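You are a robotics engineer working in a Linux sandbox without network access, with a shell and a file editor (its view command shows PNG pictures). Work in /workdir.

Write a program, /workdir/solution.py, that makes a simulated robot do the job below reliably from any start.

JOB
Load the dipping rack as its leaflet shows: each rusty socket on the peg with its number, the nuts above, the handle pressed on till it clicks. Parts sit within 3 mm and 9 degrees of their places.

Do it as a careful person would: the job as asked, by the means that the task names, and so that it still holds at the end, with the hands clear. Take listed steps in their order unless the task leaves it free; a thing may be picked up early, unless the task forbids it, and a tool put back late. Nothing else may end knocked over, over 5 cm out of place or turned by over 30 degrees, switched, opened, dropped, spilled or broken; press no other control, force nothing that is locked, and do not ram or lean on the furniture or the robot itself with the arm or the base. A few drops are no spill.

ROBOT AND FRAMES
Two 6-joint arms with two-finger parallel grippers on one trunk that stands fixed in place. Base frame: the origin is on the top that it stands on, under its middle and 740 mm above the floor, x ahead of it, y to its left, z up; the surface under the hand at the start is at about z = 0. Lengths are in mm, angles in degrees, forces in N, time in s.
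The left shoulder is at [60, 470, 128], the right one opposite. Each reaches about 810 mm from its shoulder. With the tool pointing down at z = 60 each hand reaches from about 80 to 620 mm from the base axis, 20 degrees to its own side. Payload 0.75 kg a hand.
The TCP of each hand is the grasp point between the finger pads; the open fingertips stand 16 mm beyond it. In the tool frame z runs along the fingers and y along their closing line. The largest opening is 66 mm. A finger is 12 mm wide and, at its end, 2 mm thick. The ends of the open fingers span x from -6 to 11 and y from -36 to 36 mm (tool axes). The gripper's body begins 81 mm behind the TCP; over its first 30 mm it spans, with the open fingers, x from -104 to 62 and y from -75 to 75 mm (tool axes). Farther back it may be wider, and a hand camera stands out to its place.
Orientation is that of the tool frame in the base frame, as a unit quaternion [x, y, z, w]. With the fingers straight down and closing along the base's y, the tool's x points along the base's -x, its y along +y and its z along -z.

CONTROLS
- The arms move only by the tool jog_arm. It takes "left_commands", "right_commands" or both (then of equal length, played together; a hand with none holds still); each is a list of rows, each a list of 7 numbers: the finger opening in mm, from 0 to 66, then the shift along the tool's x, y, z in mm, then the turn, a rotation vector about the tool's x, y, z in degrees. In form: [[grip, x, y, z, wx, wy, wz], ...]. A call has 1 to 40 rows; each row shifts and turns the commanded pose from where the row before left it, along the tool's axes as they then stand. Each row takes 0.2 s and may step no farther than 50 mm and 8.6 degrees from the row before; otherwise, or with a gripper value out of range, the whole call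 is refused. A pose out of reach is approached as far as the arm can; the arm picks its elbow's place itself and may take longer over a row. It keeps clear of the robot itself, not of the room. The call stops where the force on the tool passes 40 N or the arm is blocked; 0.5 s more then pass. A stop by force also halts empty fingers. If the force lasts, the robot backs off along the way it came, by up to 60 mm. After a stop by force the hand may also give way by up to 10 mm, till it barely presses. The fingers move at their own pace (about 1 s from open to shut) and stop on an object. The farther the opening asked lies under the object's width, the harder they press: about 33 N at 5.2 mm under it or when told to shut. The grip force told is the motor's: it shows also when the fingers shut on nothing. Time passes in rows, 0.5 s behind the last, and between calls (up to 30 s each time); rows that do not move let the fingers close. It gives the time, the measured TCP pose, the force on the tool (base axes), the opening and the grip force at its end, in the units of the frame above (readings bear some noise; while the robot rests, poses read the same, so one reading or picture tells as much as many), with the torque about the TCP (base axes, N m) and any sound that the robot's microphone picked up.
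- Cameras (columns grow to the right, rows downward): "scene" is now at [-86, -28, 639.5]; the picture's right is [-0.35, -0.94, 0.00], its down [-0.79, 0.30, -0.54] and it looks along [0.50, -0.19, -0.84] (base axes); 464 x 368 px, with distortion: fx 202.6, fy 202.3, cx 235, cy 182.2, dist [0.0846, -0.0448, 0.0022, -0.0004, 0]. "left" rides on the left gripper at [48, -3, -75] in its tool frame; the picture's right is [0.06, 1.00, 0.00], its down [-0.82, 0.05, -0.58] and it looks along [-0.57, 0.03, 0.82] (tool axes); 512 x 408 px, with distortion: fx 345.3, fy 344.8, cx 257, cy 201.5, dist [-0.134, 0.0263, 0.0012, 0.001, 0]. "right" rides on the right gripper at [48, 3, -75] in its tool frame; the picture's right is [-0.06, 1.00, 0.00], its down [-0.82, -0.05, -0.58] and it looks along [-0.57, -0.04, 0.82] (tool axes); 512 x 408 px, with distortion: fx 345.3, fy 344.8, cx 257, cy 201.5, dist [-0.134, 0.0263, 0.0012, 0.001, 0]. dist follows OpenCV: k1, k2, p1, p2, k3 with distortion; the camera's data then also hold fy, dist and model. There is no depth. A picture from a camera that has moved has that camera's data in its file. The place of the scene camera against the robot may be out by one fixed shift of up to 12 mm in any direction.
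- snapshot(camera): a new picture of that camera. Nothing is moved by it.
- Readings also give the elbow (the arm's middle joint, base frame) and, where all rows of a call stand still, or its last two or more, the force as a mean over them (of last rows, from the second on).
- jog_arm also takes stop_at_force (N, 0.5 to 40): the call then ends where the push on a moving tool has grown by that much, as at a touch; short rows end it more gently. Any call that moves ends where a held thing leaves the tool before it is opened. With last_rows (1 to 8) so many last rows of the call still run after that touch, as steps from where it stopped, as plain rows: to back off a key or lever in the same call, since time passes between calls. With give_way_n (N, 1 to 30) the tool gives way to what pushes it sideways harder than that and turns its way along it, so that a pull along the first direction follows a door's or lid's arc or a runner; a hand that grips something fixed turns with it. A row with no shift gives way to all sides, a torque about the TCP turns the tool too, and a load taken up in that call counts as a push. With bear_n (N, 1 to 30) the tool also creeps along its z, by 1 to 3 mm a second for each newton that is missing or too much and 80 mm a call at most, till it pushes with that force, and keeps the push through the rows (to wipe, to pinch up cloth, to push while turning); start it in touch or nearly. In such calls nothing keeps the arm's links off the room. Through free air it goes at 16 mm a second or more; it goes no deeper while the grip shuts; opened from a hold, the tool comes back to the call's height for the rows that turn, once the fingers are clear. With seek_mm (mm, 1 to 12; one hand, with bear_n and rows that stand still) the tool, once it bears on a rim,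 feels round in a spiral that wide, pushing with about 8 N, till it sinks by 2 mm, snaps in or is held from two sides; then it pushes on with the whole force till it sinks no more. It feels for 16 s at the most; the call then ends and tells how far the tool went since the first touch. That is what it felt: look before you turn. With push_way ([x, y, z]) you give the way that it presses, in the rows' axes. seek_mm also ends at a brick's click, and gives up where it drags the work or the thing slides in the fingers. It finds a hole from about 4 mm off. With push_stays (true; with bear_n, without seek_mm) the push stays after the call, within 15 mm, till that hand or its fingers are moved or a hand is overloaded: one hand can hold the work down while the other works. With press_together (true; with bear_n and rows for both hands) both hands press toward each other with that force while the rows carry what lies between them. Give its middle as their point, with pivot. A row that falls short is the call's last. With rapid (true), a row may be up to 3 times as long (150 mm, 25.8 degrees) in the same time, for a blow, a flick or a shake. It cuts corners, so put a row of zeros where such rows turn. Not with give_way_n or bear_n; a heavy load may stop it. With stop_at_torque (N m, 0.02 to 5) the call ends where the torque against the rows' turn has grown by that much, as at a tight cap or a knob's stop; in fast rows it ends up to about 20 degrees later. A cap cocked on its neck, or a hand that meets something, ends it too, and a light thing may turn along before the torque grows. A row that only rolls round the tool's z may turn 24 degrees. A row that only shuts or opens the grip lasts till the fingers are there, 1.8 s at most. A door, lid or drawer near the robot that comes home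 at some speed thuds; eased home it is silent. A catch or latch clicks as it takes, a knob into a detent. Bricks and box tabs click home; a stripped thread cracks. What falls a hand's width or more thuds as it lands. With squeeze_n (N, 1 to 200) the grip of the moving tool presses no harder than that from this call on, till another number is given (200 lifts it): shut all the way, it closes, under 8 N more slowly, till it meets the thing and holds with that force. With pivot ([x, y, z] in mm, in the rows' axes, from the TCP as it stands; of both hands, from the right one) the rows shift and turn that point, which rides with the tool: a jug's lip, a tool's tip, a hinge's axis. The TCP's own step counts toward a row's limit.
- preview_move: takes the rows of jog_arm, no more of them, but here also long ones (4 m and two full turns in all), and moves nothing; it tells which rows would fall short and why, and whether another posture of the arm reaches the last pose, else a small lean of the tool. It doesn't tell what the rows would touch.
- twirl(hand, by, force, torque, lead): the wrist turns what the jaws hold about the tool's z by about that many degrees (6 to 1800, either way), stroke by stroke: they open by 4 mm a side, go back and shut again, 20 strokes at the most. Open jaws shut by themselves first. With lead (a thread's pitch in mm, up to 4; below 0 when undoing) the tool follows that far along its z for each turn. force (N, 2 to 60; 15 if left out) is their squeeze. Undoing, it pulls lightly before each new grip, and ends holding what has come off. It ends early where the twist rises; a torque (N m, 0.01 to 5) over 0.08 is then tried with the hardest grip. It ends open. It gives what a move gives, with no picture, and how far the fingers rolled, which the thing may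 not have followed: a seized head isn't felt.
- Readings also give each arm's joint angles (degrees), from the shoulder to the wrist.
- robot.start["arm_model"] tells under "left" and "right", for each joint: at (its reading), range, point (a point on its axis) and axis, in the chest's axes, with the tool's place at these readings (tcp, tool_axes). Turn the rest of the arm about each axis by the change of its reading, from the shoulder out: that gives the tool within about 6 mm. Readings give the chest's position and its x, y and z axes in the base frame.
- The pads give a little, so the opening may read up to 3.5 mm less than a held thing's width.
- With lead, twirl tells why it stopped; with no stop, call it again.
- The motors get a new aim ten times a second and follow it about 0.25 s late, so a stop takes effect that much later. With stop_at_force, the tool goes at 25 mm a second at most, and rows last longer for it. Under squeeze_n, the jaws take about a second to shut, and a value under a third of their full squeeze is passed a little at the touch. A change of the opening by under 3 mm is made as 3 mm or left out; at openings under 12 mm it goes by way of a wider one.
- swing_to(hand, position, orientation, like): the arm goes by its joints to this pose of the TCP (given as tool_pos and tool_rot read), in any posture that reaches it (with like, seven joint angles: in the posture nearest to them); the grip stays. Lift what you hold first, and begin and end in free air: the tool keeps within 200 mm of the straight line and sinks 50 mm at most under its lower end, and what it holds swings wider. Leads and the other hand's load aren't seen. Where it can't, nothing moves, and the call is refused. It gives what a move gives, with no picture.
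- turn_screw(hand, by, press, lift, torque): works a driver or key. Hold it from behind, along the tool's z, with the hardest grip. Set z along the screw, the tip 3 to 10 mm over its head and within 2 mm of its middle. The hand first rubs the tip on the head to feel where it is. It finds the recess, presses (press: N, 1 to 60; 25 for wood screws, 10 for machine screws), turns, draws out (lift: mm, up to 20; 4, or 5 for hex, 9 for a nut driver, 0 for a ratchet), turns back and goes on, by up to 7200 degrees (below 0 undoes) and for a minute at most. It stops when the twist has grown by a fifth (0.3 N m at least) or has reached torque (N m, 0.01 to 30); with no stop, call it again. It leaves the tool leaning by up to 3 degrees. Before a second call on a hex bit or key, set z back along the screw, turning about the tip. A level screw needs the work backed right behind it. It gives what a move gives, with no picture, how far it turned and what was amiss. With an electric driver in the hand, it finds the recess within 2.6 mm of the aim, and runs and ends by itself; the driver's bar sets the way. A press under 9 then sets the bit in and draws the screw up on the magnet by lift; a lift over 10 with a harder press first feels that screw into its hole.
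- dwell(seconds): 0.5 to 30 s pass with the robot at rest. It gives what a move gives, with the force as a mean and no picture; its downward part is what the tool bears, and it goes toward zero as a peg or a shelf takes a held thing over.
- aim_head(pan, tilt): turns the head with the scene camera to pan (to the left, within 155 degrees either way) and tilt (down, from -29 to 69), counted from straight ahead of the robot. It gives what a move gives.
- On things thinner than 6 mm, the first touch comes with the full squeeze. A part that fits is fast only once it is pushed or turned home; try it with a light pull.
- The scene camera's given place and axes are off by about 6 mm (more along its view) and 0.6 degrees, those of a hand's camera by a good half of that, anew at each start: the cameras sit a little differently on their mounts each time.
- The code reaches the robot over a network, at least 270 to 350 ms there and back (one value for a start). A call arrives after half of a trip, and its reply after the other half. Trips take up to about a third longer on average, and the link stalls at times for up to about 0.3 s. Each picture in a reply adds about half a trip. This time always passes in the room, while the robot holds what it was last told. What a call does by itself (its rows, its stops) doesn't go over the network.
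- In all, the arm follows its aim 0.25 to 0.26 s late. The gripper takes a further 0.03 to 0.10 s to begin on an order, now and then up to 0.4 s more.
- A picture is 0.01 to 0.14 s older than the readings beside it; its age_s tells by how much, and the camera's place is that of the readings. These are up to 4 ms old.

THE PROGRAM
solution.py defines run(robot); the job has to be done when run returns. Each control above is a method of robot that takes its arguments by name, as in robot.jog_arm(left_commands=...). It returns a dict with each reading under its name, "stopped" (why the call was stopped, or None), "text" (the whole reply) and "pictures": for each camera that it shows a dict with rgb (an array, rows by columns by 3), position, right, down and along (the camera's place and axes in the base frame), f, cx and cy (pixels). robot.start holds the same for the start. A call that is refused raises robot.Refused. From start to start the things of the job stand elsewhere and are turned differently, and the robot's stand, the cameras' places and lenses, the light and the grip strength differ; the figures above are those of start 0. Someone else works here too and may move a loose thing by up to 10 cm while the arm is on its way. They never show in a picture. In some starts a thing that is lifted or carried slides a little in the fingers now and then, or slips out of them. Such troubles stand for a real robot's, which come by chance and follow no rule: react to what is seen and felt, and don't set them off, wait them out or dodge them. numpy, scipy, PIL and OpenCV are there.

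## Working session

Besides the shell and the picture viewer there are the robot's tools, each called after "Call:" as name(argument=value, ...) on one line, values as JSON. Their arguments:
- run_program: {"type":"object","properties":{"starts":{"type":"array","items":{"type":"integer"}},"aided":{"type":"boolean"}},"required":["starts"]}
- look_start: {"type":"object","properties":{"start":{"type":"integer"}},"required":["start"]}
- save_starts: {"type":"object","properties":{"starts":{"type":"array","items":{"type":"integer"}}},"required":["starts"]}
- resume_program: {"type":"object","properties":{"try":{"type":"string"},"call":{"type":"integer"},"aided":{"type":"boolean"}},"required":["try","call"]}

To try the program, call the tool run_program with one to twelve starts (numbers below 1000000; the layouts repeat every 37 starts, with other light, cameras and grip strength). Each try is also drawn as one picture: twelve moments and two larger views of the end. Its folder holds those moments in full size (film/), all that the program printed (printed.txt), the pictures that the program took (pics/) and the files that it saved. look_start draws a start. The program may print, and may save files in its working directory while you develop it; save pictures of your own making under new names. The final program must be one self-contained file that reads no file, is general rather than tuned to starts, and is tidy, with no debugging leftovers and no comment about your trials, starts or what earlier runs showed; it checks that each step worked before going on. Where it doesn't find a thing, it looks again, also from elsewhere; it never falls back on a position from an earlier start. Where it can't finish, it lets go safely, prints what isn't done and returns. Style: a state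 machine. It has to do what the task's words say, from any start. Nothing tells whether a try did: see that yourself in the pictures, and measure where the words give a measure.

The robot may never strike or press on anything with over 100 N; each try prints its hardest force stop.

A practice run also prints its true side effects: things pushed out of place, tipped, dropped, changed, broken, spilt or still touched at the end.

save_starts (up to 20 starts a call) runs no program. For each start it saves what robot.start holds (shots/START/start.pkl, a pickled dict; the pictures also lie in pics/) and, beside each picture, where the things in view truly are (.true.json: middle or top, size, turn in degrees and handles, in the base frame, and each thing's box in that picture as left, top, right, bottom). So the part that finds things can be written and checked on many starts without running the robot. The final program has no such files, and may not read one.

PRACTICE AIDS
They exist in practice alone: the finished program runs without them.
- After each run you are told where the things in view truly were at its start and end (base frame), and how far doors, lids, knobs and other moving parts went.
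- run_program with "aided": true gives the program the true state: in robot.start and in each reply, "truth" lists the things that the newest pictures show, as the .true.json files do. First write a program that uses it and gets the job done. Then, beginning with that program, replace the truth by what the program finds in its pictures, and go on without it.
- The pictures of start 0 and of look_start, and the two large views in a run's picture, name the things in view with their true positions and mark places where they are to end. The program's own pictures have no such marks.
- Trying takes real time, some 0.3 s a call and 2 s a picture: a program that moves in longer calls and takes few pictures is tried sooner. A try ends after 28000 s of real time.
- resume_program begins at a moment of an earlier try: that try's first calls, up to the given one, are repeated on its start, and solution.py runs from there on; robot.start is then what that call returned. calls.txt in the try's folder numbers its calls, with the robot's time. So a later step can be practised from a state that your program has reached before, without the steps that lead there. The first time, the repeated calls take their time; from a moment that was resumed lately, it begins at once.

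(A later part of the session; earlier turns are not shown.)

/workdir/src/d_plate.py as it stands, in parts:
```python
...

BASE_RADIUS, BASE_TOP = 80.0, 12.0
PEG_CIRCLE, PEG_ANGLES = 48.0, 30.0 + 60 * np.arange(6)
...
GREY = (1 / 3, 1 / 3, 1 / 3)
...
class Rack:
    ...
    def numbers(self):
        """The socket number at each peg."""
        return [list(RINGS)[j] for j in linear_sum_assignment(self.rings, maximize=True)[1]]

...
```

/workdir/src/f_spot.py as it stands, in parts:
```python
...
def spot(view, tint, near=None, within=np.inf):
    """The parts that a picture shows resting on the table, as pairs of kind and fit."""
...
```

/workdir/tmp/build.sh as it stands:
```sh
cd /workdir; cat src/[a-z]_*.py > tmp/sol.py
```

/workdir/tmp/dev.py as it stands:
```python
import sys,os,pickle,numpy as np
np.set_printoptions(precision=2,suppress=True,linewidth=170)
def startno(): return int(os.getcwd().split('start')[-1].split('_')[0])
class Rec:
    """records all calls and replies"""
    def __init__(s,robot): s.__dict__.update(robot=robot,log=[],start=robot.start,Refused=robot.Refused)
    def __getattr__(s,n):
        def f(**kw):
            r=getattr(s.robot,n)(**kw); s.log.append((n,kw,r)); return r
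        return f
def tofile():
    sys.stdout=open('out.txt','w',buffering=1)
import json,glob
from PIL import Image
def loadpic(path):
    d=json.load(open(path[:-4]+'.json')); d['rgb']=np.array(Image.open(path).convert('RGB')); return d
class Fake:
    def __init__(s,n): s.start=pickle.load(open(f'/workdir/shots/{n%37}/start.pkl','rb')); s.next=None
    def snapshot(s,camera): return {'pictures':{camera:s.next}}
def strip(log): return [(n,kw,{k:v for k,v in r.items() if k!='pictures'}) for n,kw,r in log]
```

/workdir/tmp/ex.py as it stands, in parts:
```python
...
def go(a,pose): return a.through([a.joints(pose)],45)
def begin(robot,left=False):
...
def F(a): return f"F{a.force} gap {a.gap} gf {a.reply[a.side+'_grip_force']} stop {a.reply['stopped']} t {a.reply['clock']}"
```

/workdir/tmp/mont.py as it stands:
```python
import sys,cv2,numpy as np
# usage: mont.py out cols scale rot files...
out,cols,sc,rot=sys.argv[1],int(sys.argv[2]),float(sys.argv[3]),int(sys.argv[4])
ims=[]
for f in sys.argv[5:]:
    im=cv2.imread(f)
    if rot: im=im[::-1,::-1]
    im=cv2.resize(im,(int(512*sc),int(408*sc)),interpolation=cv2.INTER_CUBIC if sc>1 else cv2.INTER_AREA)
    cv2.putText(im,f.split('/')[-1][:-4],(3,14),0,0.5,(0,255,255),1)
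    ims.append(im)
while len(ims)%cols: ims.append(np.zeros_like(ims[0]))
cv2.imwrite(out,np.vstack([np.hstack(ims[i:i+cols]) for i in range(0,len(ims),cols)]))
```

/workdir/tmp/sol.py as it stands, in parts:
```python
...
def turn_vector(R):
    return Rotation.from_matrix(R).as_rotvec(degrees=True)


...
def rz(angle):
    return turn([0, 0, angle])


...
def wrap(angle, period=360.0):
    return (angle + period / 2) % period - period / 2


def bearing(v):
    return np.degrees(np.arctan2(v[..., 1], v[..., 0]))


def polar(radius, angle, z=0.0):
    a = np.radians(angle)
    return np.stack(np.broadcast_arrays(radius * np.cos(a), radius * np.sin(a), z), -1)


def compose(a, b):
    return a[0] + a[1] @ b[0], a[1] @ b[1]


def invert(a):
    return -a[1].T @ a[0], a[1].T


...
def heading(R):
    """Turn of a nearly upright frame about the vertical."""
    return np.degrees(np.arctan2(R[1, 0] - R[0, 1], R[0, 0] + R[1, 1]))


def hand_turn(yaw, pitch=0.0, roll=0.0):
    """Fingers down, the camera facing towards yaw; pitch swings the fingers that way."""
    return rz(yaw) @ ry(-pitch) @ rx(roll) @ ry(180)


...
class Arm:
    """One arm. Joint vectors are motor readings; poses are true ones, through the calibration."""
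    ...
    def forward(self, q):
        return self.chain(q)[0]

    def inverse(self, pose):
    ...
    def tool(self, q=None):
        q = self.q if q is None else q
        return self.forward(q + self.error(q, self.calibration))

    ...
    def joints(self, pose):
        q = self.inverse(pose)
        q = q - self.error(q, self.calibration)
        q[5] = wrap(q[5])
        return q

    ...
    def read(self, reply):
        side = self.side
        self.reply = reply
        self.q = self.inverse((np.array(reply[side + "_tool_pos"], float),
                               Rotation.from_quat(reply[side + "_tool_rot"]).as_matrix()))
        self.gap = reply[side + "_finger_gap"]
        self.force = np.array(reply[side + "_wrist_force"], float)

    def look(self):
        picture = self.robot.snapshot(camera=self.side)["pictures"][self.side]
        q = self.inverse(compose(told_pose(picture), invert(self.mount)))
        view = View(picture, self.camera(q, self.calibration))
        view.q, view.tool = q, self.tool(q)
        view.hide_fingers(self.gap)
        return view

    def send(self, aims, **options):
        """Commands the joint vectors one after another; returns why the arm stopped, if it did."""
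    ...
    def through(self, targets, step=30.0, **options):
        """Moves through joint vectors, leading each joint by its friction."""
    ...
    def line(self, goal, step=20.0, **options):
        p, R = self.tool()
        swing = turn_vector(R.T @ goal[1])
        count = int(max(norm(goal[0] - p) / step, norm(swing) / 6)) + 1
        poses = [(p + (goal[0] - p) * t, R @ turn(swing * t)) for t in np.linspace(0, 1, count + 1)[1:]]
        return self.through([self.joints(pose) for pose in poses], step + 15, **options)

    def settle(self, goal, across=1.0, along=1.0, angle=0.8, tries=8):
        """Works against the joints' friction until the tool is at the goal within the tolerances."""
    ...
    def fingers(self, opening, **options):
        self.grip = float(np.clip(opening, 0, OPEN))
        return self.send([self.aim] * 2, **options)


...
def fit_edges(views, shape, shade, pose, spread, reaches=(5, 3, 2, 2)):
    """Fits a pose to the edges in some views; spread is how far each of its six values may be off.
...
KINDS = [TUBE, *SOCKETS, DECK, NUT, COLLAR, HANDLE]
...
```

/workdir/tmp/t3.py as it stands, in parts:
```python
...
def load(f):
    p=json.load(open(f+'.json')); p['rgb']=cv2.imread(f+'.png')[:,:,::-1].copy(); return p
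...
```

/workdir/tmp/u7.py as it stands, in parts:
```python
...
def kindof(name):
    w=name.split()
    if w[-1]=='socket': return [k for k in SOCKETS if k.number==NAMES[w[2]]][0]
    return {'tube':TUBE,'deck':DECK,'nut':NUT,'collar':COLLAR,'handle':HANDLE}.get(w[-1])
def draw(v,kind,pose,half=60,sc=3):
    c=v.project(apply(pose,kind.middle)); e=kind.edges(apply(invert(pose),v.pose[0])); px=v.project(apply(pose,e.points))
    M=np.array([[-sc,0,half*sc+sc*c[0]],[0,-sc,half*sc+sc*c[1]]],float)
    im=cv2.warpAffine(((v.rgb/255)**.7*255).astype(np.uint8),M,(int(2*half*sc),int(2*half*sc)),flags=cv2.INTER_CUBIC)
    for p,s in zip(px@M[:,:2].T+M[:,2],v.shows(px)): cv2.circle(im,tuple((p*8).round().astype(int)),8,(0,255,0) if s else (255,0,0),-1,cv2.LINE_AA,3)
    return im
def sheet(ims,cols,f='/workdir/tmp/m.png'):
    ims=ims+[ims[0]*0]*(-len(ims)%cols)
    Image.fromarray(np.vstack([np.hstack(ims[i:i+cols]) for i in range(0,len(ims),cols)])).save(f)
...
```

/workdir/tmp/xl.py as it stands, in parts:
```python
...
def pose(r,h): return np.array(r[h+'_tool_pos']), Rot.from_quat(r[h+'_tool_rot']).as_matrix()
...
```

```bash
cd /workdir && cut -c1-400 runs/010_start3/out.txt; cd tmp; cat > sv.py <<'E'
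from u7 import *
V=pickle.load(open(sys.argv[1]+'/views.pkl','rb')); tags=sys.argv[2].split(','); K={k.name:k for k in KINDS}
ims=[draw(v,K[k],p,130,1.15) for t,k,v,p in V if t in tags]
sheet(ims[:int(sys.argv[3]) if len(sys.argv)>3 else 20],5 if len(tags)==1 else len(tags))
E
python3 sv.py ../runs/010_start3 pre,lift,over,touch,open
```

```text
rack [310.23 -96.6   11.93] 0.5518513462325174 [ 0.75  0.8   0.33 -0.07 -0.32 -0.01  0.   -0.07 -0.19  1.33  2.3  -0.09] [ 0.12 -0.21]
== socket 24 [ 170.98 -179.18   -0.18] -0.11947287533327255 0.9613691853525983
at grasp [-0.12 -0.43 -0.98] F[1.6 1.8 3.3] gap 49.0 gf 0.0 stop None t 50.1
shut [-0.3  -0.44 -2.08] F[0.8 0.4 7.7] gap 32.2 gf 33.1 stop None t 52.4
lift F[ 0.5  0.7 -4.8] gap 32.2 gf 32.9 stop None t 54.7
 H0 [ 2.53  0.19 27.02]
 inhand lift [ 2.39 -0.07 25.44] [ 0.02 -0.39 -0.07] 0.92
 inhand over [ 2.41 -0.04 25.28] [-0.19 -0.36 -0.47] 0.88
settle False [ 0.91  0.03 14.84 -0.01 -0.21 -0.01] F[ 0.9  1.4 -2.4] gap 32.2 gf 33.1 stop None t 74.4
 z 11 [ 0.46  1.32 11.24  0.2  -0.07 -0.01] F[ 0.1 -1.1 -0.2] gap 32.2 gf 32.9 stop None t 75.5
 z 9 [ 0.48  0.95  8.47 -0.05  0.13  0.33] F[-0.3 -0.8  1.1] gap 32.2 gf 32.8 stop None t 76.7
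 z 7 [ 0.5   0.72  7.75 -0.03 -0.1   0.09] F[ 3.9  6.4 -2.1] gap 32.2 gf 32.9 stop None t 77.8
 z 5 [ 0.34  0.38  6.14  0.3   0.06 -0.26] F[-0.3 -0.3  0.5] gap 32.2 gf 32.7 stop None t 78.9
 z 3 [0.65 0.05 4.35 0.19 0.04 0.19] F[0.1 1.1 2.2] gap 32.2 gf 32.9 stop None t 80.0
 inhand touch [ 3.84  0.   24.83] [-0.3   1.33 -0.12] 0.77
 down [ 1.3   0.07  0.31  0.38 -0.24  0.09] F[-2.6 -4.6  0.2] gap 32.2 gf 33.3 stop None t 81.7
open [-0.11  0.73 -0.75  0.44  0.23  0.1 ] F[-3.8 -5.9 -0.3] gap 39.2 gf 0.1 stop None t 83.0
up [-0.82  0.18 62.66  0.4  -0.2  -0.04] F[ 0.1  0.5 -3.3] gap 39.2 gf 0.1 stop None t 85.3
== socket 19 [463.83 -71.14   1.05] 0.5405329308479736 0.9002410998435887
at grasp [0.36 1.93 4.05] F[-0.3 -0.3  1.2] gap 42.0 gf 0.2 stop None t 116.2
shut [0.46 2.72 3.64] F[4.9 4.1 8.2] gap 25.5 gf 33.2 stop None t 118.5
lift F[-4.5 -4.8 -3. ] gap 25.5 gf 33.1 stop None t 120.6
 H0 [ 3.59 -1.97 32.07]
 inhand lift [ 3.27 -0.14 31.63] [-0.1   0.01 -0.47] 0.92
 inhand over [ 3.21 -0.15 31.67] [-0.    0.12 -0.41] 0.92
settle True [ 0.25 -0.22 13.97 -0.06  0.11 -0.22] F[-2.4 -3.9 -1.6] gap 25.5 gf 33.3 stop None t 139.2
 z 11 [-0.3  -2.17 10.01 -0.07 -0.22  0.08] F[ 1.6  2.3 10.9] gap 25.5 gf 33.0 stop None t 140.3
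 z 9 [-0.19 -0.63  8.34  0.1   0.1  -0.08] F[-3.2 -5.1 -1.3] gap 25.5 gf 32.7 stop None t 141.4
 z 7 [ 0.95  0.85  8.08  0.16 -0.31 -0.09] F[-3.4 -4.6  4. ] gap 25.5 gf 33.1 stop None t 142.5
 z 5 [-0.21  0.15  4.67  0.33 -0.15 -0.1 ] F[2.9 4.1 3.8] gap 25.5 gf 32.7 stop None t 143.6
 z 3 [-0.15  0.22  3.39  0.25 -0.07 -0.1 ] F[-3.6 -3.3 -0.8] gap 25.5 gf 33.0 stop None t 144.8
 inhand touch [ 5.99  0.18 30.09] [-0.52  3.98 -1.15] 0.72
 down [ 0.22 -2.11  1.72  0.44 -0.51  0.12] F[4.  3.4 1.9] gap 25.5 gf 32.7 stop None t 146.6
open [ 0.01 -2.12  1.7   0.61 -0.5  -0.04] F[ 2.1  3.5 -0.8] gap 32.5 gf 0.1 stop None t 148.0
up [-0.22 -1.83 64.24  0.74 -0.68  0.33] F[-0.3  0.4 -2.7] gap 32.5 gf 0.1 stop None t 150.2
== socket 17 [229.53  27.39  -1.01] -0.394326694949239 0.9620140416109833
at grasp [-0.35 -0.23 -0.66] F[-0.2  1.8  2.4] gap 39.9 gf 0.0 stop None t 172.1
shut [-0.45 -0.42 -1.14] F[-0.9  1.1  4.7] gap 22.8 gf 32.4 stop None t 174.4
lift F[-0.2  0.  -3.7] gap 22.8 gf 32.9 stop None t 176.9
 H0 [ 2.62 -0.49 27.36]
 inhand lift [ 2.08 -0.17 26.46] [-0.1  -0.54  0.17] 0.8
 inhand over [ 2.15 -0.16 26.32] [-0.19 -0.63  0.14] 0.88
settle True [-0.23 -0.48 14.27 -0.28  0.19  0.09] F[-2.5 -3.1 -0.9] gap 22.8 gf 33.1 stop None t 194.7
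 z 11 [-1.13 -1.98  8.58  0.02 -0.1   0.06] F[1.  1.4 1.7] gap 22.8 gf 32.7 stop None t 195.8
 z 9 [-0.19 -1.06  8.96  0.04 -0.22 -0.3 ] F[-2.8 -4.4 -1.3] gap 22.8 gf 32.9 stop None t 196.9
 z 7 [-0.68 -0.59  8.56 -0.29  0.17 -0.18] F[-2.3 -4.1 -0.5] gap 22.8 gf 32.6 stop None t 198.1
 z 5 [ 0.94  0.21  6.02  0.41 -0.23 -0.06] F[3.3 4.8 3.3] gap 22.8 gf 32.9 stop None t 199.2
 z 3 [ 0.89  0.56  4.49  0.21  0.07 -0.2 ] F[-2.5 -4.6 -0.5] gap 22.8 gf 32.7 stop None t 200.3
 inhand touch [ 4.56 -0.17 24.8 ] [-0.1   2.26 -0.95] 0.67
 down [-0.82 -0.09  1.79  0.61 -0.22  0.14] F[ 3.2  4.6 -1.8] gap 22.8 gf 33.4 stop None t 202.1
open [-0.21 -0.42  1.95  0.54 -0.47 -0.38] F[ 0.3  2.2 -2.2] gap 29.7 gf 0.0 stop None t 203.6
up [ 0.15  1.94 66.27  1.01 -0.49 -0.11] F[ 0.   0.3 -3.6] gap 29.7 gf 0.2 stop None t 205.7
== socket 12 [ 473.56 -165.33   -1.71] 0.8015395313267959 0.9001396545103011
at grasp [ 0.56  0.51 -0.58] F[-3.9 -3.4 -0.2] gap 33.9 gf 0.2 stop None t 221.7
shut [2.15 1.6  0.18] F[-4.5 -2.6 -0.1] gap 16.8 gf 32.6 stop None t 223.9
lift F[ 0.   0.2 -3.7] gap 16.8 gf 32.8 stop None t 226.2
 H0 [ 3.53 -0.73 27.41]
 inhand lift [ 4.54 -0.3  27.73] [ 0.24 -0.23  0.08] 0.79
 inhand over [ 4.48 -0.3  27.88] [-0.04 -0.11  1.12] 0.81
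settle True [ 0.27  0.18 13.76 -0.05  0.07 -0.04] F[-2.7 -6.5 -1.4] gap 16.8 gf 33.3 stop None t 241.7
 z 11 [-1.22 -2.26  7.04 -0.3  -0.03 -0.07] F[2.2 2.4 2.2] gap 16.8 gf 33.3 stop None t 242.8
 z 9 [-0.2  -0.62  8.83 -0.22 -0.11 -0.06] F[-4.1 -6.1 -0.4] gap 16.8 gf 32.8 stop None t 243.9
 z 7 [-0.25 -1.    4.55 -0.22  0.05 -0.23] F[1.  1.5 1.6] gap 16.8 gf 33.5 stop None t 245.0
 z 5 [ 0.59 -0.38  4.64  0.02 -0.03 -0.31] F[-4.2 -5.9  1.9] gap 16.8 gf 32.8 stop None t 246.1
 z 3 [-0.44 -0.94  1.35  0.1   0.05 -0.08] F[1.4 1.4 1.4] gap 16.8 gf 32.8 stop None t 247.2
 inhand touch [ 7.1   0.19 25.93] [-0.93  3.25  2.25] 0.76
 down [ 0.1   1.74  0.26  0.74 -0.33 -0.04] F[-1.1 -3.6  0. ] gap 16.8 gf 32.7 stop None t 248.9
open [-0.15 -0.54 -1.47 -0.31 -0.27  0.21] F[-2.7 -5.8 -0.1] gap 23.8 gf 0.1 stop None t 250.4
up [-0.14 -0.44 64.99  0.23 -0.18  0.28] F[ 0.3  0.2 -2.7] gap 23.8 gf 0.1 stop None t 252.7
```

View /workdir/tmp/m.png

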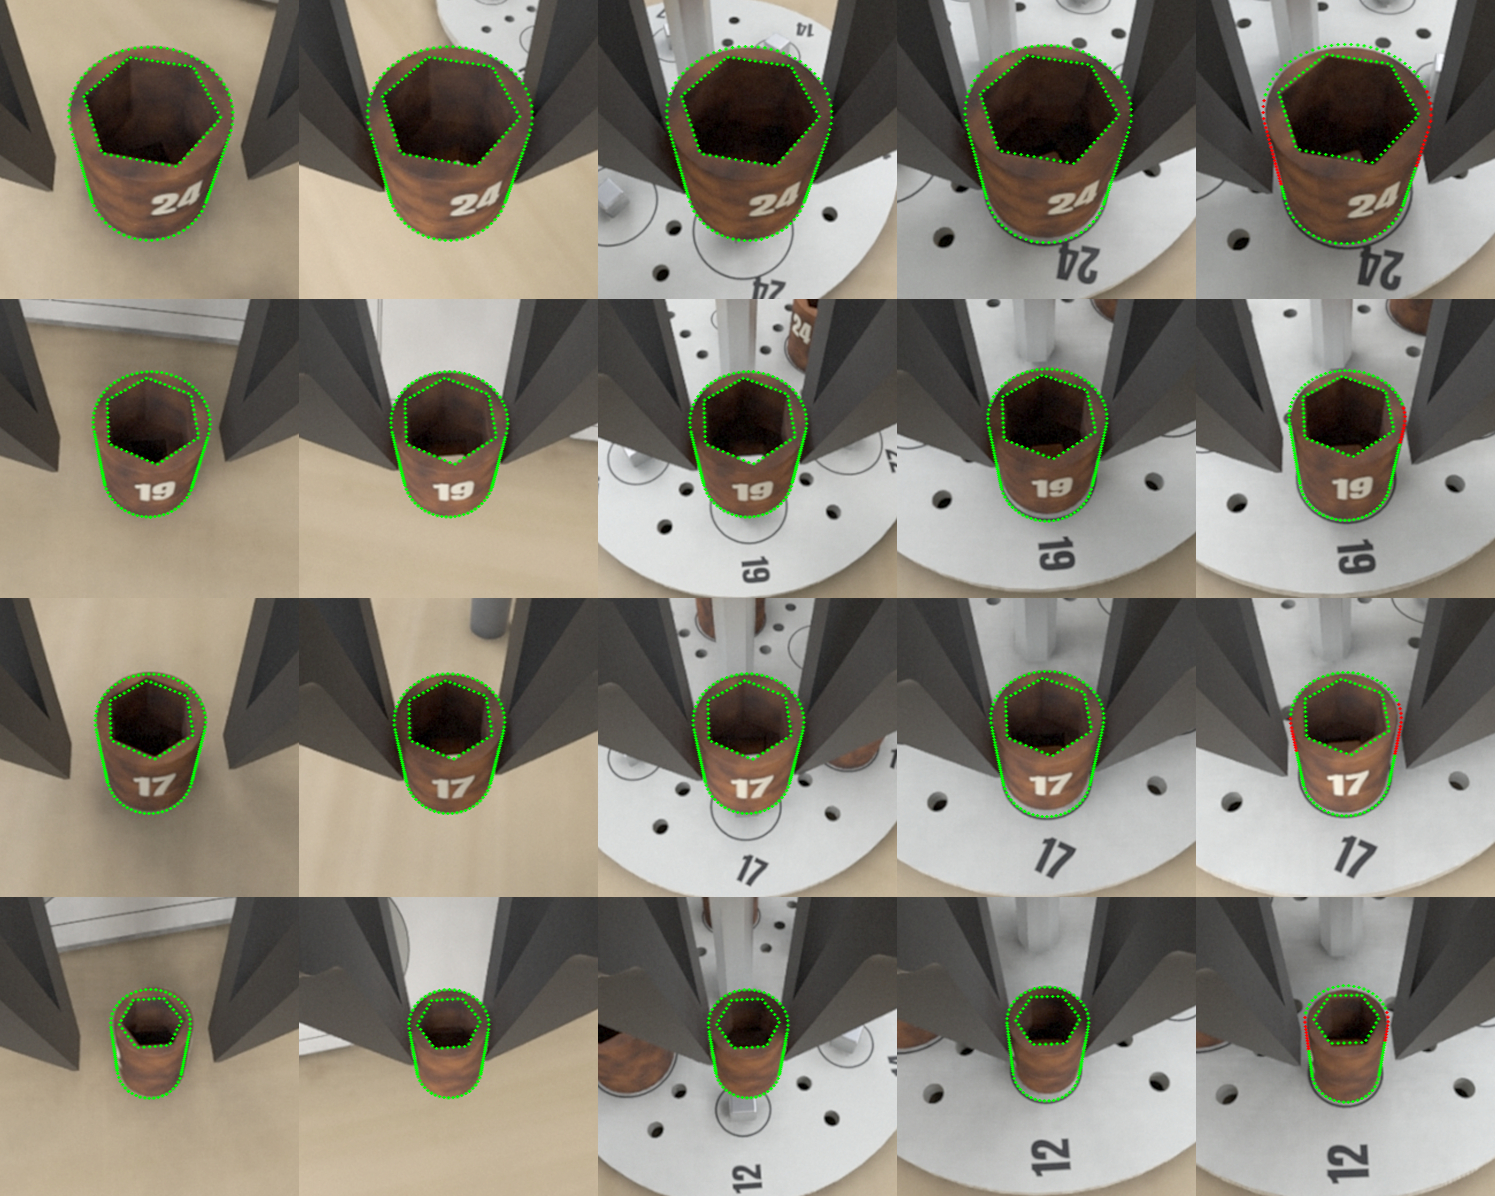

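```bash
cd /workdir && sed -i 's/BASE_RADIUS, BASE_TOP = 80.0, 12.0/BASE_RADIUS, BASE_TOP = 80.0, 11.0/' src/d_plate.py && bash tmp/build.sh
cat > solution.py <<'E'
import sys; sys.path.insert(0,'/workdir/tmp')
from ex import *
def run(robot):
    tofile(); robot=Rec(robot); V=[]
    L,R,rack=begin(robot); a=R
    try:
      for t in sorted(robot.start['truth'],key=lambda t:-t['size'][0]):
        k=kindof(t['name']); c=np.array(t['centre'])*[1,1,0]
        if not k or k.number not in (24,12): continue
        az=bearing(c-a.shoulder)
        p,Q=a.tool(); a.line((np.r_[p[:2],max(p[2],140)],Q))
        a.grip=66.; Q=hand_turn(az); go(a,(c+[0,0,140],Q)); a.line((c+[0,0,80],Q)); v=a.look()
        S=[f for kk,f in spot(v,a.tint,c,20) if kk is k]
        if not S: print('lost',k.name); continue
        P=S[0].pose; d=wrap(heading(P[1])-t['yaw'],60); P=(P[0],rz(t['yaw']+d)); print('==',k.name,P[0],d,S[0].match)
        ang=PEG_ANGLES[rack.numbers().index(k.number)]; G=compose(rack.pose,(polar(48,ang),rz(ang)))
        yi=ang+180 if ang!=30 else 195
        yaw=az+wrap(yi-heading(G[1])+heading(P[1])-az,90); Q=hand_turn(yaw)
        grasp=(P[0]+[0,0,16+12]-Q@[3,0,0],Q)
        a.grip=k.width+16; a.line((grasp[0]+[0,0,35],Q)); a.line(grasp,10); a.settle(grasp,1,1,1); print('at grasp',a.tool()[0]-grasp[0],F(a))
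        H0=compose(invert(a.tool()),P)
        a.fingers(0)
        a.line((grasp[0]+[0,0,60],Q))
        def inhand(H,tag):
            v=a.look(); v.hidden[3:-3,3:-3]=0
            f=fit_edges([v],k.edges,GREY,compose(v.tool,H),[2,2,1,2,2,4],(8,5,3,2,2)); V.append((tag,k,v,f.pose))
            H1=compose(invert(v.tool),f.pose); print(' inhand',tag,H1[0],turn_vector(H1[1]@H0[1].T),round(f.match,2)); return H1
        H=inhand(H0,'lift')
        a.line((grasp[0]+[0,0,130],Q))
        opts=[compose(compose(G,(np.zeros(3),rz(90*i))),invert(H)) for i in range(4)]
        i=int(np.argmin([abs(wrap(bearing(-o[1][:,0])-yi)) for o in opts])); G=compose(G,(np.zeros(3),rz(90*i)))
        def at(z,o=(0,0),w=0): return compose((G[0]+[*o,z],G[1]@rz(w)),invert(H))
        def rel(): 
            p,Rr=compose(a.tool(),H); return np.r_[p-G[0],turn_vector(Rr@G[1].T)]
        go(a,at(120))
        for o,w in [((0,0),0),((2,0),0),((0,2),0),((-2,0),0),((0,-2),0),((3.5,0),0),((0,3.5),0),((-3.5,0),0),((0,-3.5),0),((0,0),5),((0,0),-10),((0,0),0)]:
            a.line(at(35,o,w)); H=inhand(H,'over'); a.line(at(14,o,w),5); r0=rel()
            a.line(at(-2,o,w),3); print(o,w,'above',r0[:3],'down',rel(),F(a))
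            for rad in (2,3.5,5):
                if rel()[2]<4: break
                a.through([a.joints(at(2,o+polar(rad,b)[:2],w)) for b in np.arange(0,721,45.)]); print('   spiral',rad,rel(),F(a))
        a.fingers(k.width+6); a.line(at(60)); a.fingers(66)
    finally:
        pickle.dump([(t,k.name,v,p) for t,k,v,p in V],open('views.pkl','wb')); pickle.dump(strip(robot.log),open('log.pkl','wb'))
E
```

```text
(no output)
```

Call:
run_program(starts=[3], aided=true)

```text
start 3: the program ran to its end; ended at 352 s after 176 calls; force stops 0; side effects: none; picture: runs/011_start3/film.png
truly, at the start (base frame, mm): rusty size twelve socket middle [482.0, -170.0, 13.0], turned 172.0 degrees; rusty size fourteen socket middle [243.0, 283.0, 14.0], turned 131.0 degrees; rusty size seventeen socket middle [240.0, 24.0, 15.0], turned 10.0 degrees; rusty size nineteen socket middle [474.0, -75.0, 16.0], turned -76.0 degrees; rusty size twenty-two socket middle [348.0, 70.0, 17.0], turned 114.0 degrees; rusty size twenty-four socket middle [180.0, -182.0, 18.0], turned -13.0 degrees; long grey tube middle [254.0, 148.0, 22.0], turned 161.0 degrees; blue peg deck middle [515.0, -355.0, 13.0], turned -163.0 degrees; big rusty nut middle [82.0, -286.0, 7.0], turned 98.0 degrees; big rusty nut middle [207.0, -373.0, 7.0], turned -141.0 degrees; big rusty nut middle [172.0, -237.0, 7.0], turned 40.0 degrees; big rusty nut middle [278.0, -483.0, 7.0], turned -13.0 degrees; big rusty nut middle [388.0, -283.0, 7.0], turned -147.0 degrees; big rusty nut middle [314.0, -253.0, 7.0], turned 32.0 degrees; short black collar middle [466.0, 170.0, 7.0], turned 96.0 degrees; orange lifting handle middle [403.0, 129.0, 12.0], turned -84.0 degrees
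truly, at the end (base frame, mm): rusty size twelve socket middle [329.0, -63.0, 24.0], turned 90.0 degrees; rusty size fourteen socket middle [243.0, 283.0, 14.0], turned 131.0 degrees; rusty size seventeen socket middle [240.0, 24.0, 15.0], turned 10.0 degrees; rusty size nineteen socket middle [474.0, -75.0, 16.0], turned -76.0 degrees; rusty size twenty-two socket middle [348.0, 70.0, 17.0], turned 114.0 degrees; rusty size twenty-four socket middle [355.0, -82.0, 29.0], turned 123.0 degrees; long grey tube middle [254.0, 148.0, 22.0], turned 161.0 degrees; blue peg deck middle [515.0, -355.0, 13.0], turned -163.0 degrees; big rusty nut middle [82.0, -286.0, 7.0], turned 98.0 degrees; big rusty nut middle [207.0, -373.0, 7.0], turned -141.0 degrees; big rusty nut middle [172.0, -237.0, 7.0], turned 40.0 degrees; big rusty nut middle [278.0, -483.0, 7.0], turned -13.0 degrees; big rusty nut middle [388.0, -283.0, 7.0], turned -147.0 degrees; big rusty nut middle [314.0, -253.0, 7.0], turned 32.0 degrees; short black collar middle [466.0, 170.0, 7.0], turned 96.0 degrees; orange lifting handle middle [403.0, 129.0, 12.0], turned -84.0 degrees
```

```bash
cd /workdir && cut -c1-150 runs/011_start3/out.txt | sed 's/gap.*//'
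```

```text
rack [310.18 -96.55  10.95] 0.5422778087378005 [ 0.67  0.86  0.76 -0.06 -0.32 -0.01  0.   -0.05 -0.12  1.33  2.22 -0.09] [ 0.12 -0.21]
== socket 24 [ 171.03 -179.53   -1.02] 0.024739088530978393 0.9586589927466237
at grasp [-0.14 -0.22  0.3 ] F[0.3 1.8 0.2] 
 inhand lift [ 1.26 -0.01 27.58] [-0.15 -0.36 -0.19] 0.93
 inhand over [ 1.23 -0.02 27.45] [-0.31 -0.37 -0.16] 0.88
(0, 0) 0 above [-0.6  -0.71 10.72] down [-0.12 -0.28 -0.32 -0.1   0.08  0.19] F[-0.8 -2.3  9.5] 
 inhand over [ 1.22 -0.03 27.42] [-0.24 -0.47 -0.05] 0.88
(2, 0) 0 above [ 1.55 -1.39 11.54] down [ 0.15 -0.25 -0.46 -0.08  0.42  0.09] F[-0.3 -0.1 12.2] 
 inhand over [ 1.27 -0.04 27.31] [-0.18 -0.01  0.01] 0.88
(0, 2) 0 above [-1.17  1.36 10.19] down [ 0.06  0.28 -0.39 -0.18  0.43  0.04] F[ 0.  -0.1 13.2] 
 inhand over [ 1.33 -0.06 27.12] [-0.1   0.25  0.13] 0.89
(-2, 0) 0 above [-3.63 -0.64 11.74] down [-0.1  -0.37 -0.34 -0.12 -0.16  0.03] F[ 1.7  1.4 10.1] 
 inhand over [ 1.27 -0.1  27.12] [0.1  0.09 0.28] 0.88
(0, -2) 0 above [ 0.91 -3.98 11.62] down [-0.44 -1.34 -0.83 -0.18  0.01  0.23] F[-0.3  0.8  8.6] 
 inhand over [ 1.17 -0.14 26.72] [ 0.41 -0.09  0.54] 0.89
(3.5, 0) 0 above [ 3.93 -1.74 11.18] down [ 8.23  1.87  5.24  0.9  -0.65 -0.25] F[ 2.3  2.9 12.8] 
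   spiral 2 [4.32 0.5  5.06 0.22 0.19 0.11] F[-5.2 -8.2  5.5] 
   spiral 3.5 [ 3.05  0.21  4.5  -0.38  0.34  0.33] F[ -9.2 -10.    6.5] 
   spiral 5 [ 3.14 -0.18  4.54 -0.63  0.54  0.68] F[-10.2 -10.3   6.6] 
 inhand over [ 2.17  0.53 26.41] [-1.41 -1.59 -7.35] 0.23
(0, 3.5) 0 above [-0.74  2.52 12.22] down [ 6.    4.91  9.45  0.68 -1.16 -0.03] F[ 3.3  1.  15.7] 
   spiral 2 [ 6.76  4.1   8.8   0.88 -0.32 -0.45] F[-2.1 -6.3  7.3] 
   spiral 3.5 [ 5.92 -0.48  5.35 -0.38 -0.42  0.19] F[-5.4 -9.6  5.8] 
   spiral 5 [ 6.81 -0.11  5.19 -0.17  0.18 -0.12] F[ -6.6 -10.5   7. ] 
 inhand over [ 0.24 -1.85 28.38] [ 1.54 -3.74 -9.31] 0.28
(-3.5, 0) 0 above [-2.15 -2.01 12.32] down [ 3.4   1.25  3.59  0.65 -1.16 -0.17] F[5.5 4.3 7.4] 
 inhand over [-0.73 -1.6  27.92] [ 0.01 -4.27 -6.99] 0.29
(0, -3.5) 0 above [-1.26 -4.3  12.93] down [ 4.6  -2.97  5.4   0.64 -0.66 -0.33] F[-1.5 -1.2 11.3] 
   spiral 2 [ 4.44 -3.15  5.45  0.4  -0.2  -0.55] F[-2.9 -6.4  2.5] 
   spiral 3.5 [ 5.22 -2.91  5.35  0.63 -0.19 -0.19] F[-3.2 -5.7  3. ] 
   spiral 5 [ 6.21 -3.07  5.06  0.28 -0.21 -0.09] F[-2.7 -5.6  2.4] 
 inhand over [-0.67 -1.44 27.62] [ 0.19 -4.06 -6.61] 0.32
(0, 0) 5 above [-0.92 -1.47 12.15] down [ 0.32 -1.15  2.1  -0.35  0.02  5.63] F[-1.3 -1.6 13.1] 
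 inhand over [ 0.56 -2.47 29.72] [ 1.31  0.71 -5.95] 0.33
(0, 0) -10 above [-1.38 -0.85 12.38] down [ 2.56 -0.39  2.3   0.46 -0.38 -9.82] F[ 1.5  0.9 12.7] 
 inhand over [ 0.22 -2.43 30.64] [ 1.51  0.83 -5.8 ] 0.31
(0, 0) 0 above [ 0.58 -0.94 12.59] down [ 1.14 -0.42 -0.07 -0.22 -0.    0.13] F[0.5 1.3 7.4] 
== socket 12 [ 473.21 -165.47   -2.44] 0.5716377547436764 0.8849717633464563
at grasp [-0.19  0.85  0.03] F[-3.9 -2.   1.2] 
 inhand lift [ 1.55 -0.15 28.46] [-0.1  -0.5  -0.04] 0.82
 inhand over [ 1.42 -0.22 28.71] [-0.13 -0.4   0.7 ] 0.8
(0, 0) 0 above [-1.2  -1.04 13.25] down [-0.39 -2.46 -0.07 -0.5   0.09 -0.17] F[-3.5 -3.7  7.1] 
 inhand over [-0.55 -0.38 29.59] [ 0.3  -5.25 -2.87] 0.73
(2, 0) 0 above [ 0.76 -0.35 11.31] down [ 1.07  2.11  4.98  0.35  0.1  -0.19] F[-1.6 -0.4 12. ] 
   spiral 2 [ 0.99  1.53  4.83  0.09 -0.34  0.59] F[-4.7 -6.6  1.5] 
   spiral 3.5 [-0.62 -1.83  1.78 -0.76  0.59  0.4 ] F[ -7.4 -11.4   1.5] 
 inhand over [ 1.25 -0.08 28.81] [-0.71 -6.5   0.18] 0.68
(0, 2) 0 above [-0.63  1.44 14.33] down [-0.7   3.06  3.94  0.26  0.22 -0.38] F[-1.  -0.4  8.2] 
 inhand over [ 1.47 -0.15 28.92] [-0.59 -8.96  1.5 ] 0.65
(-2, 0) 0 above [-1.55 -0.34 14.65] down [-1.22  2.19  1.4   0.61 -0.12 -0.13] F[2.  3.  6.4] 
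 inhand over [ 0.81 -0.03 28.13] [ -1.02 -11.31   2.19] 0.72
(0, -2) 0 above [-1.07 -2.66 13.7 ] down [-1.4   0.48  1.53  0.38  0.23 -0.04] F[ 0.   0.7 10.3] 
 inhand over [ 1.48 -0.15 27.77] [ -0.71 -10.03   1.69] 0.75
(3.5, 0) 0 above [ 4.   -1.3  13.09] down [ 5.23  4.46  7.11  1.06 -0.53 -0.03] F[ 0.2  0.3 12.2] 
   spiral 2 [ 4.29  3.11  7.55  0.5  -0.16  0.35] F[-4.3 -4.3  3.8] 
   spiral 3.5 [ 4.66  4.45  7.16  0.58 -0.07  0.2 ] F[-4.4 -5.4  5.4] 
   spiral 5 [-1.02  1.11  2.04 -0.57  0.85  0.61] F[ -9.6 -11.4   4. ] 
 inhand over [ 0.88 -0.07 27.7 ] [ -0.82 -11.3    1.95] 0.79
(0, 3.5) 0 above [-0.8   3.08 15.14] down [-1.16  5.6   4.25  0.53 -0.24  0.06] F[-2.2 -0.8 10.2] 
   spiral 2 [-0.77  2.93  2.28 -0.53  0.29  0.29] F[ -6.8 -10.    3.6] 
 inhand over [ 0.99  0.72 28.18] [ -2.45 -15.15   1.38] 0.71
(-3.5, 0) 0 above [-3.59  0.   15.11] down [-0.81  3.56  2.13  0.66 -0.42 -0.02] F[3.4 4.6 5.4] 
 inhand over [ 2.32 -0.16 27.12] [ -0.98 -13.41   4.26] 0.67
(0, -3.5) 0 above [-0.13 -4.82 14.51] down [ 0.38  1.36  8.76  1.25 -0.5  -0.33] F[ 0.   0.1 12.7] 
   spiral 2 [-3.26  1.43  4.43  0.42 -0.13  0.29] F[-4.2 -1.3  0.3] 
   spiral 3.5 [-4.14 -0.09  2.8  -0.16  0.57  0.47] F[-6.9 -5.   4.8] 
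 inhand over [ 1.43 -1.64 27.35] [  2.28 -12.9    6.95] 0.68
(0, 0) 5 above [-0.    0.   13.84] down [ 0.81  5.4   6.89  1.11 -0.2   4.63] F[ 1.9  2.6 11.5] 
   spiral 2 [-0.63  3.67  7.46  0.69 -0.18  4.95] F[-4.9 -4.7  5.5] 
   spiral 3.5 [ 0.49  4.63  7.3   0.78 -0.11  5.13] F[-4.8 -4.1  4.1] 
   spiral 5 [-6.02  1.6   2.14 -0.44  0.73  5.68] F[-9.4 -8.9  5.2] 
 inhand over [ 3.27 -0.76 25.22] [  1.73 -12.08   8.39] 0.4
(0, 0) -10 above [-0.2  -0.76 13.84] down [-0.32  6.63  8.42  1.49 -0.72 -9.68] F[ 1.2  2.  13.7] 
   spiral 2 [-4.26  4.39  5.64  0.27  0.13 -9.18] F[-6.6 -5.5  4.4] 
   spiral 3.5 [-4.23  4.41  5.57  0.27  0.31 -9.32] F[-7.3 -7.6  5.4] 
   spiral 5 [-4.68  4.3   5.26  0.02  0.36 -9.15] F[-9.8 -8.   5.7] 
 inhand over [ 3.71 -1.25 24.22] [  3.93 -13.01  11.45] 0.47
(0, 0) 0 above [ 0.53 -1.94 13.02] down [ 6.77  2.13  6.54  1.2  -0.5  -1.65] F[ 1.8  2.5 10.6] 
   spiral 2 [ 4.32  0.51  5.68  0.27 -0.52 -0.12] F[-3.6 -5.9  3. ] 
   spiral 3.5 [ 3.44  1.02  5.43  0.24 -0.2   0.01] F[-4.6 -5.5  3.7] 
   spiral 5 [ 3.35  1.91  5.48  0.39 -0.02  0.04] F[-5.5 -6.   4.2] 
```

```bash
cd /workdir && python3 tmp/mont.py tmp/m.png 5 0.6 1 $(ls runs/011_start3/pics/*right.png | tail -n +12 | awk 'NR==3||NR==7||NR==8||NR==9||NR==13||NR==17||NR==19||NR==22||NR==26||NR==28'); ls runs/011_start3/film
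```

```text
00_0s.png
01_20s.png
02_48s.png
03_66s.png
04_84s.png
05_110s.png
06_135s.png
07_171s.png
08_202s.png
09_241s.png
10_304s.png
11_352s.png
```

View /workdir/tmp/m.png

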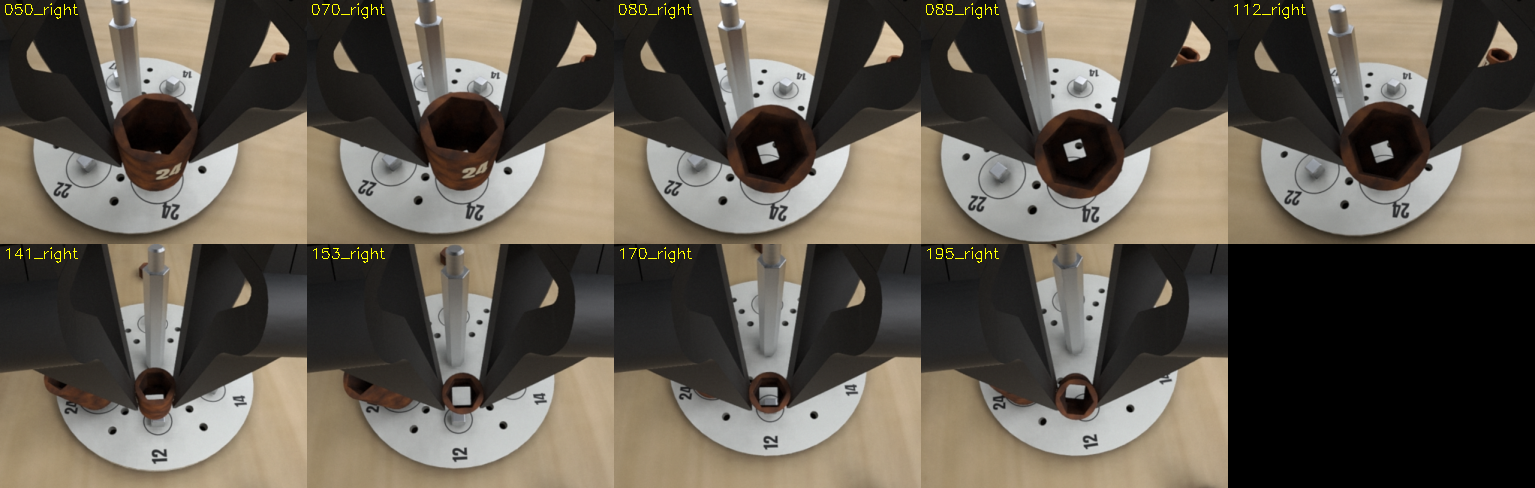

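View /workdir/runs/011_start3/film.png

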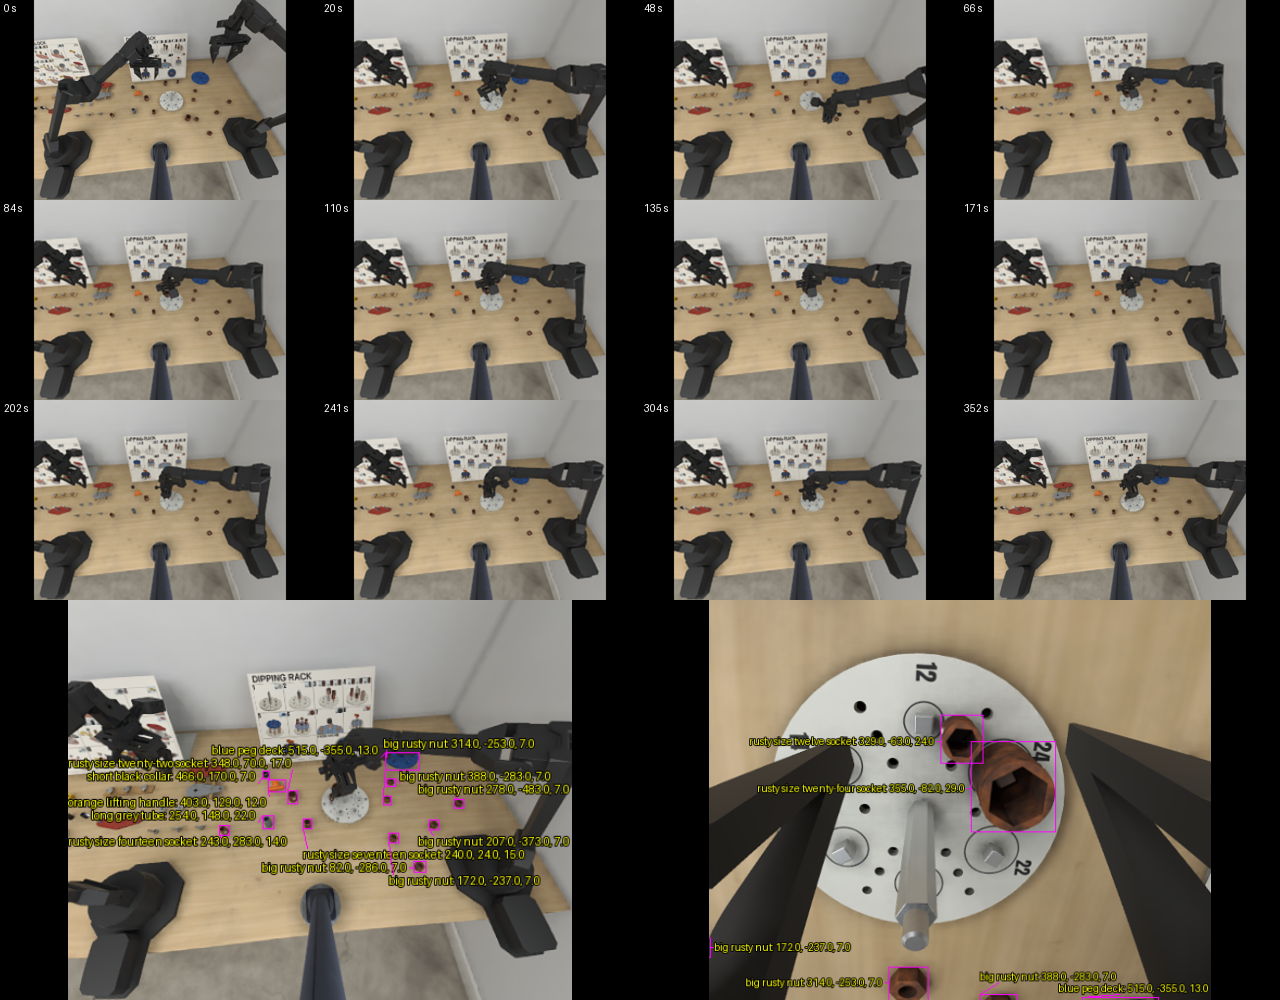

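```bash
cd /workdir
cat > solution.py <<'E'
import sys; sys.path.insert(0,'/workdir/tmp')
from ex import *
def run(robot):
    tofile(); a=Arm(robot,'right'); np.set_printoptions(precision=2,suppress=True,linewidth=170,sign=' ',floatmode='fixed')
    def raw(pose,n=1,hold=0,tag=''):
        q=a.inverse(pose); q0=a.q.copy(); aims=[a.aim+(q-a.aim)*(i+1)/n for i in range(n)]+[q]*hold
        a.send(aims); print(tag.ljust(8),'moved',a.q-q0,'lag',a.aim-a.q,'xyz',a.forward(a.q)[0]-pose[0])
    P=lambda z:(np.array([330,-110,z*1.]),hand_turn(140))
    a.line(P(170)); 
    for rep in range(2):
        raw(P(200),3,0,'up')
        raw(P(170),3,0,'down')
        for i in range(4): raw(P(170),1,0,'hold')
        for i in range(2):
            q0=a.q.copy(); a.read(robot.dwell(seconds=2)); print('dwell    moved',a.q-q0)
        for z in range(168,156,-2): raw(P(z),1,0,'step2')
        raw(P(150),8,0,'slow8'); raw(P(142),8,0,'slow8'); raw(P(134),8,4,'slow8h')
E
```

```text
(no output)
```

Call:
run_program(starts=[3])

```text
start 3: the program ran to its end; ended at 62 s after 35 calls; force stops 0; side effects: none; picture: runs/012_start3/film.png
truly, at the start (base frame, mm): rusty size twelve socket middle [482.0, -170.0, 13.0], turned 172.0 degrees; rusty size fourteen socket middle [243.0, 283.0, 14.0], turned 131.0 degrees; rusty size seventeen socket middle [240.0, 24.0, 15.0], turned 10.0 degrees; rusty size nineteen socket middle [474.0, -75.0, 16.0], turned -76.0 degrees; rusty size twenty-two socket middle [348.0, 70.0, 17.0], turned 114.0 degrees; rusty size twenty-four socket middle [180.0, -182.0, 18.0], turned -13.0 degrees; long grey tube middle [254.0, 148.0, 22.0], turned 161.0 degrees; blue peg deck middle [515.0, -355.0, 13.0], turned -163.0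 degrees; big rusty nut middle [82.0, -286.0, 7.0], turned 98.0 degrees; big rusty nut middle [207.0, -373.0, 7.0], turned -141.0 degrees; big rusty nut middle [172.0, -237.0, 7.0], turned 40.0 degrees; big rusty nut middle [278.0, -483.0, 7.0], turned -13.0 degrees; big rusty nut middle [388.0, -283.0, 7.0], turned -147.0 degrees; big rusty nut middle [314.0, -253.0, 7.0], turned 32.0 degrees; short black collar middle [466.0, 170.0, 7.0], turned 96.0 degrees; orange lifting handle middle [403.0, 129.0, 12.0], turned -84.0 degrees
truly, at the end (base frame, mm): rusty size fourteen socket middle [243.0, 283.0, 14.0], turned 131.0 degrees; rusty size seventeen socket middle [240.0, 24.0, 15.0], turned 10.0 degrees; rusty size nineteen socket middle [474.0, -75.0, 16.0], turned -76.0 degrees; rusty size twenty-two socket middle [348.0, 70.0, 17.0], turned 114.0 degrees; rusty size twenty-four socket middle [180.0, -182.0, 18.0], turned -13.0 degrees; long grey tube middle [254.0, 148.0, 22.0], turned 161.0 degrees; blue peg deck middle [515.0, -355.0, 13.0], turned -163.0 degrees; big rusty nut middle [82.0, -286.0, 7.0], turned 98.0 degrees; big rusty nut middle [207.0, -373.0, 7.0], turned -141.0 degrees; big rusty nut middle [172.0, -237.0, 7.0], turned 40.0 degrees; big rusty nut middle [278.0, -483.0, 7.0], turned -13.0 degrees; big rusty nut middle [388.0, -283.0, 7.0], turned -147.0 degrees; big rusty nut middle [314.0, -253.0, 7.0], turned 32.0 degrees; short black collar middle [466.0, 170.0, 7.0], turned 96.0 degrees; orange lifting handle middle [403.0, 129.0, 12.0], turned -84.0 degrees; white rack base middle [320.0, -100.0, 53.0], turned -90.0 degrees
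```

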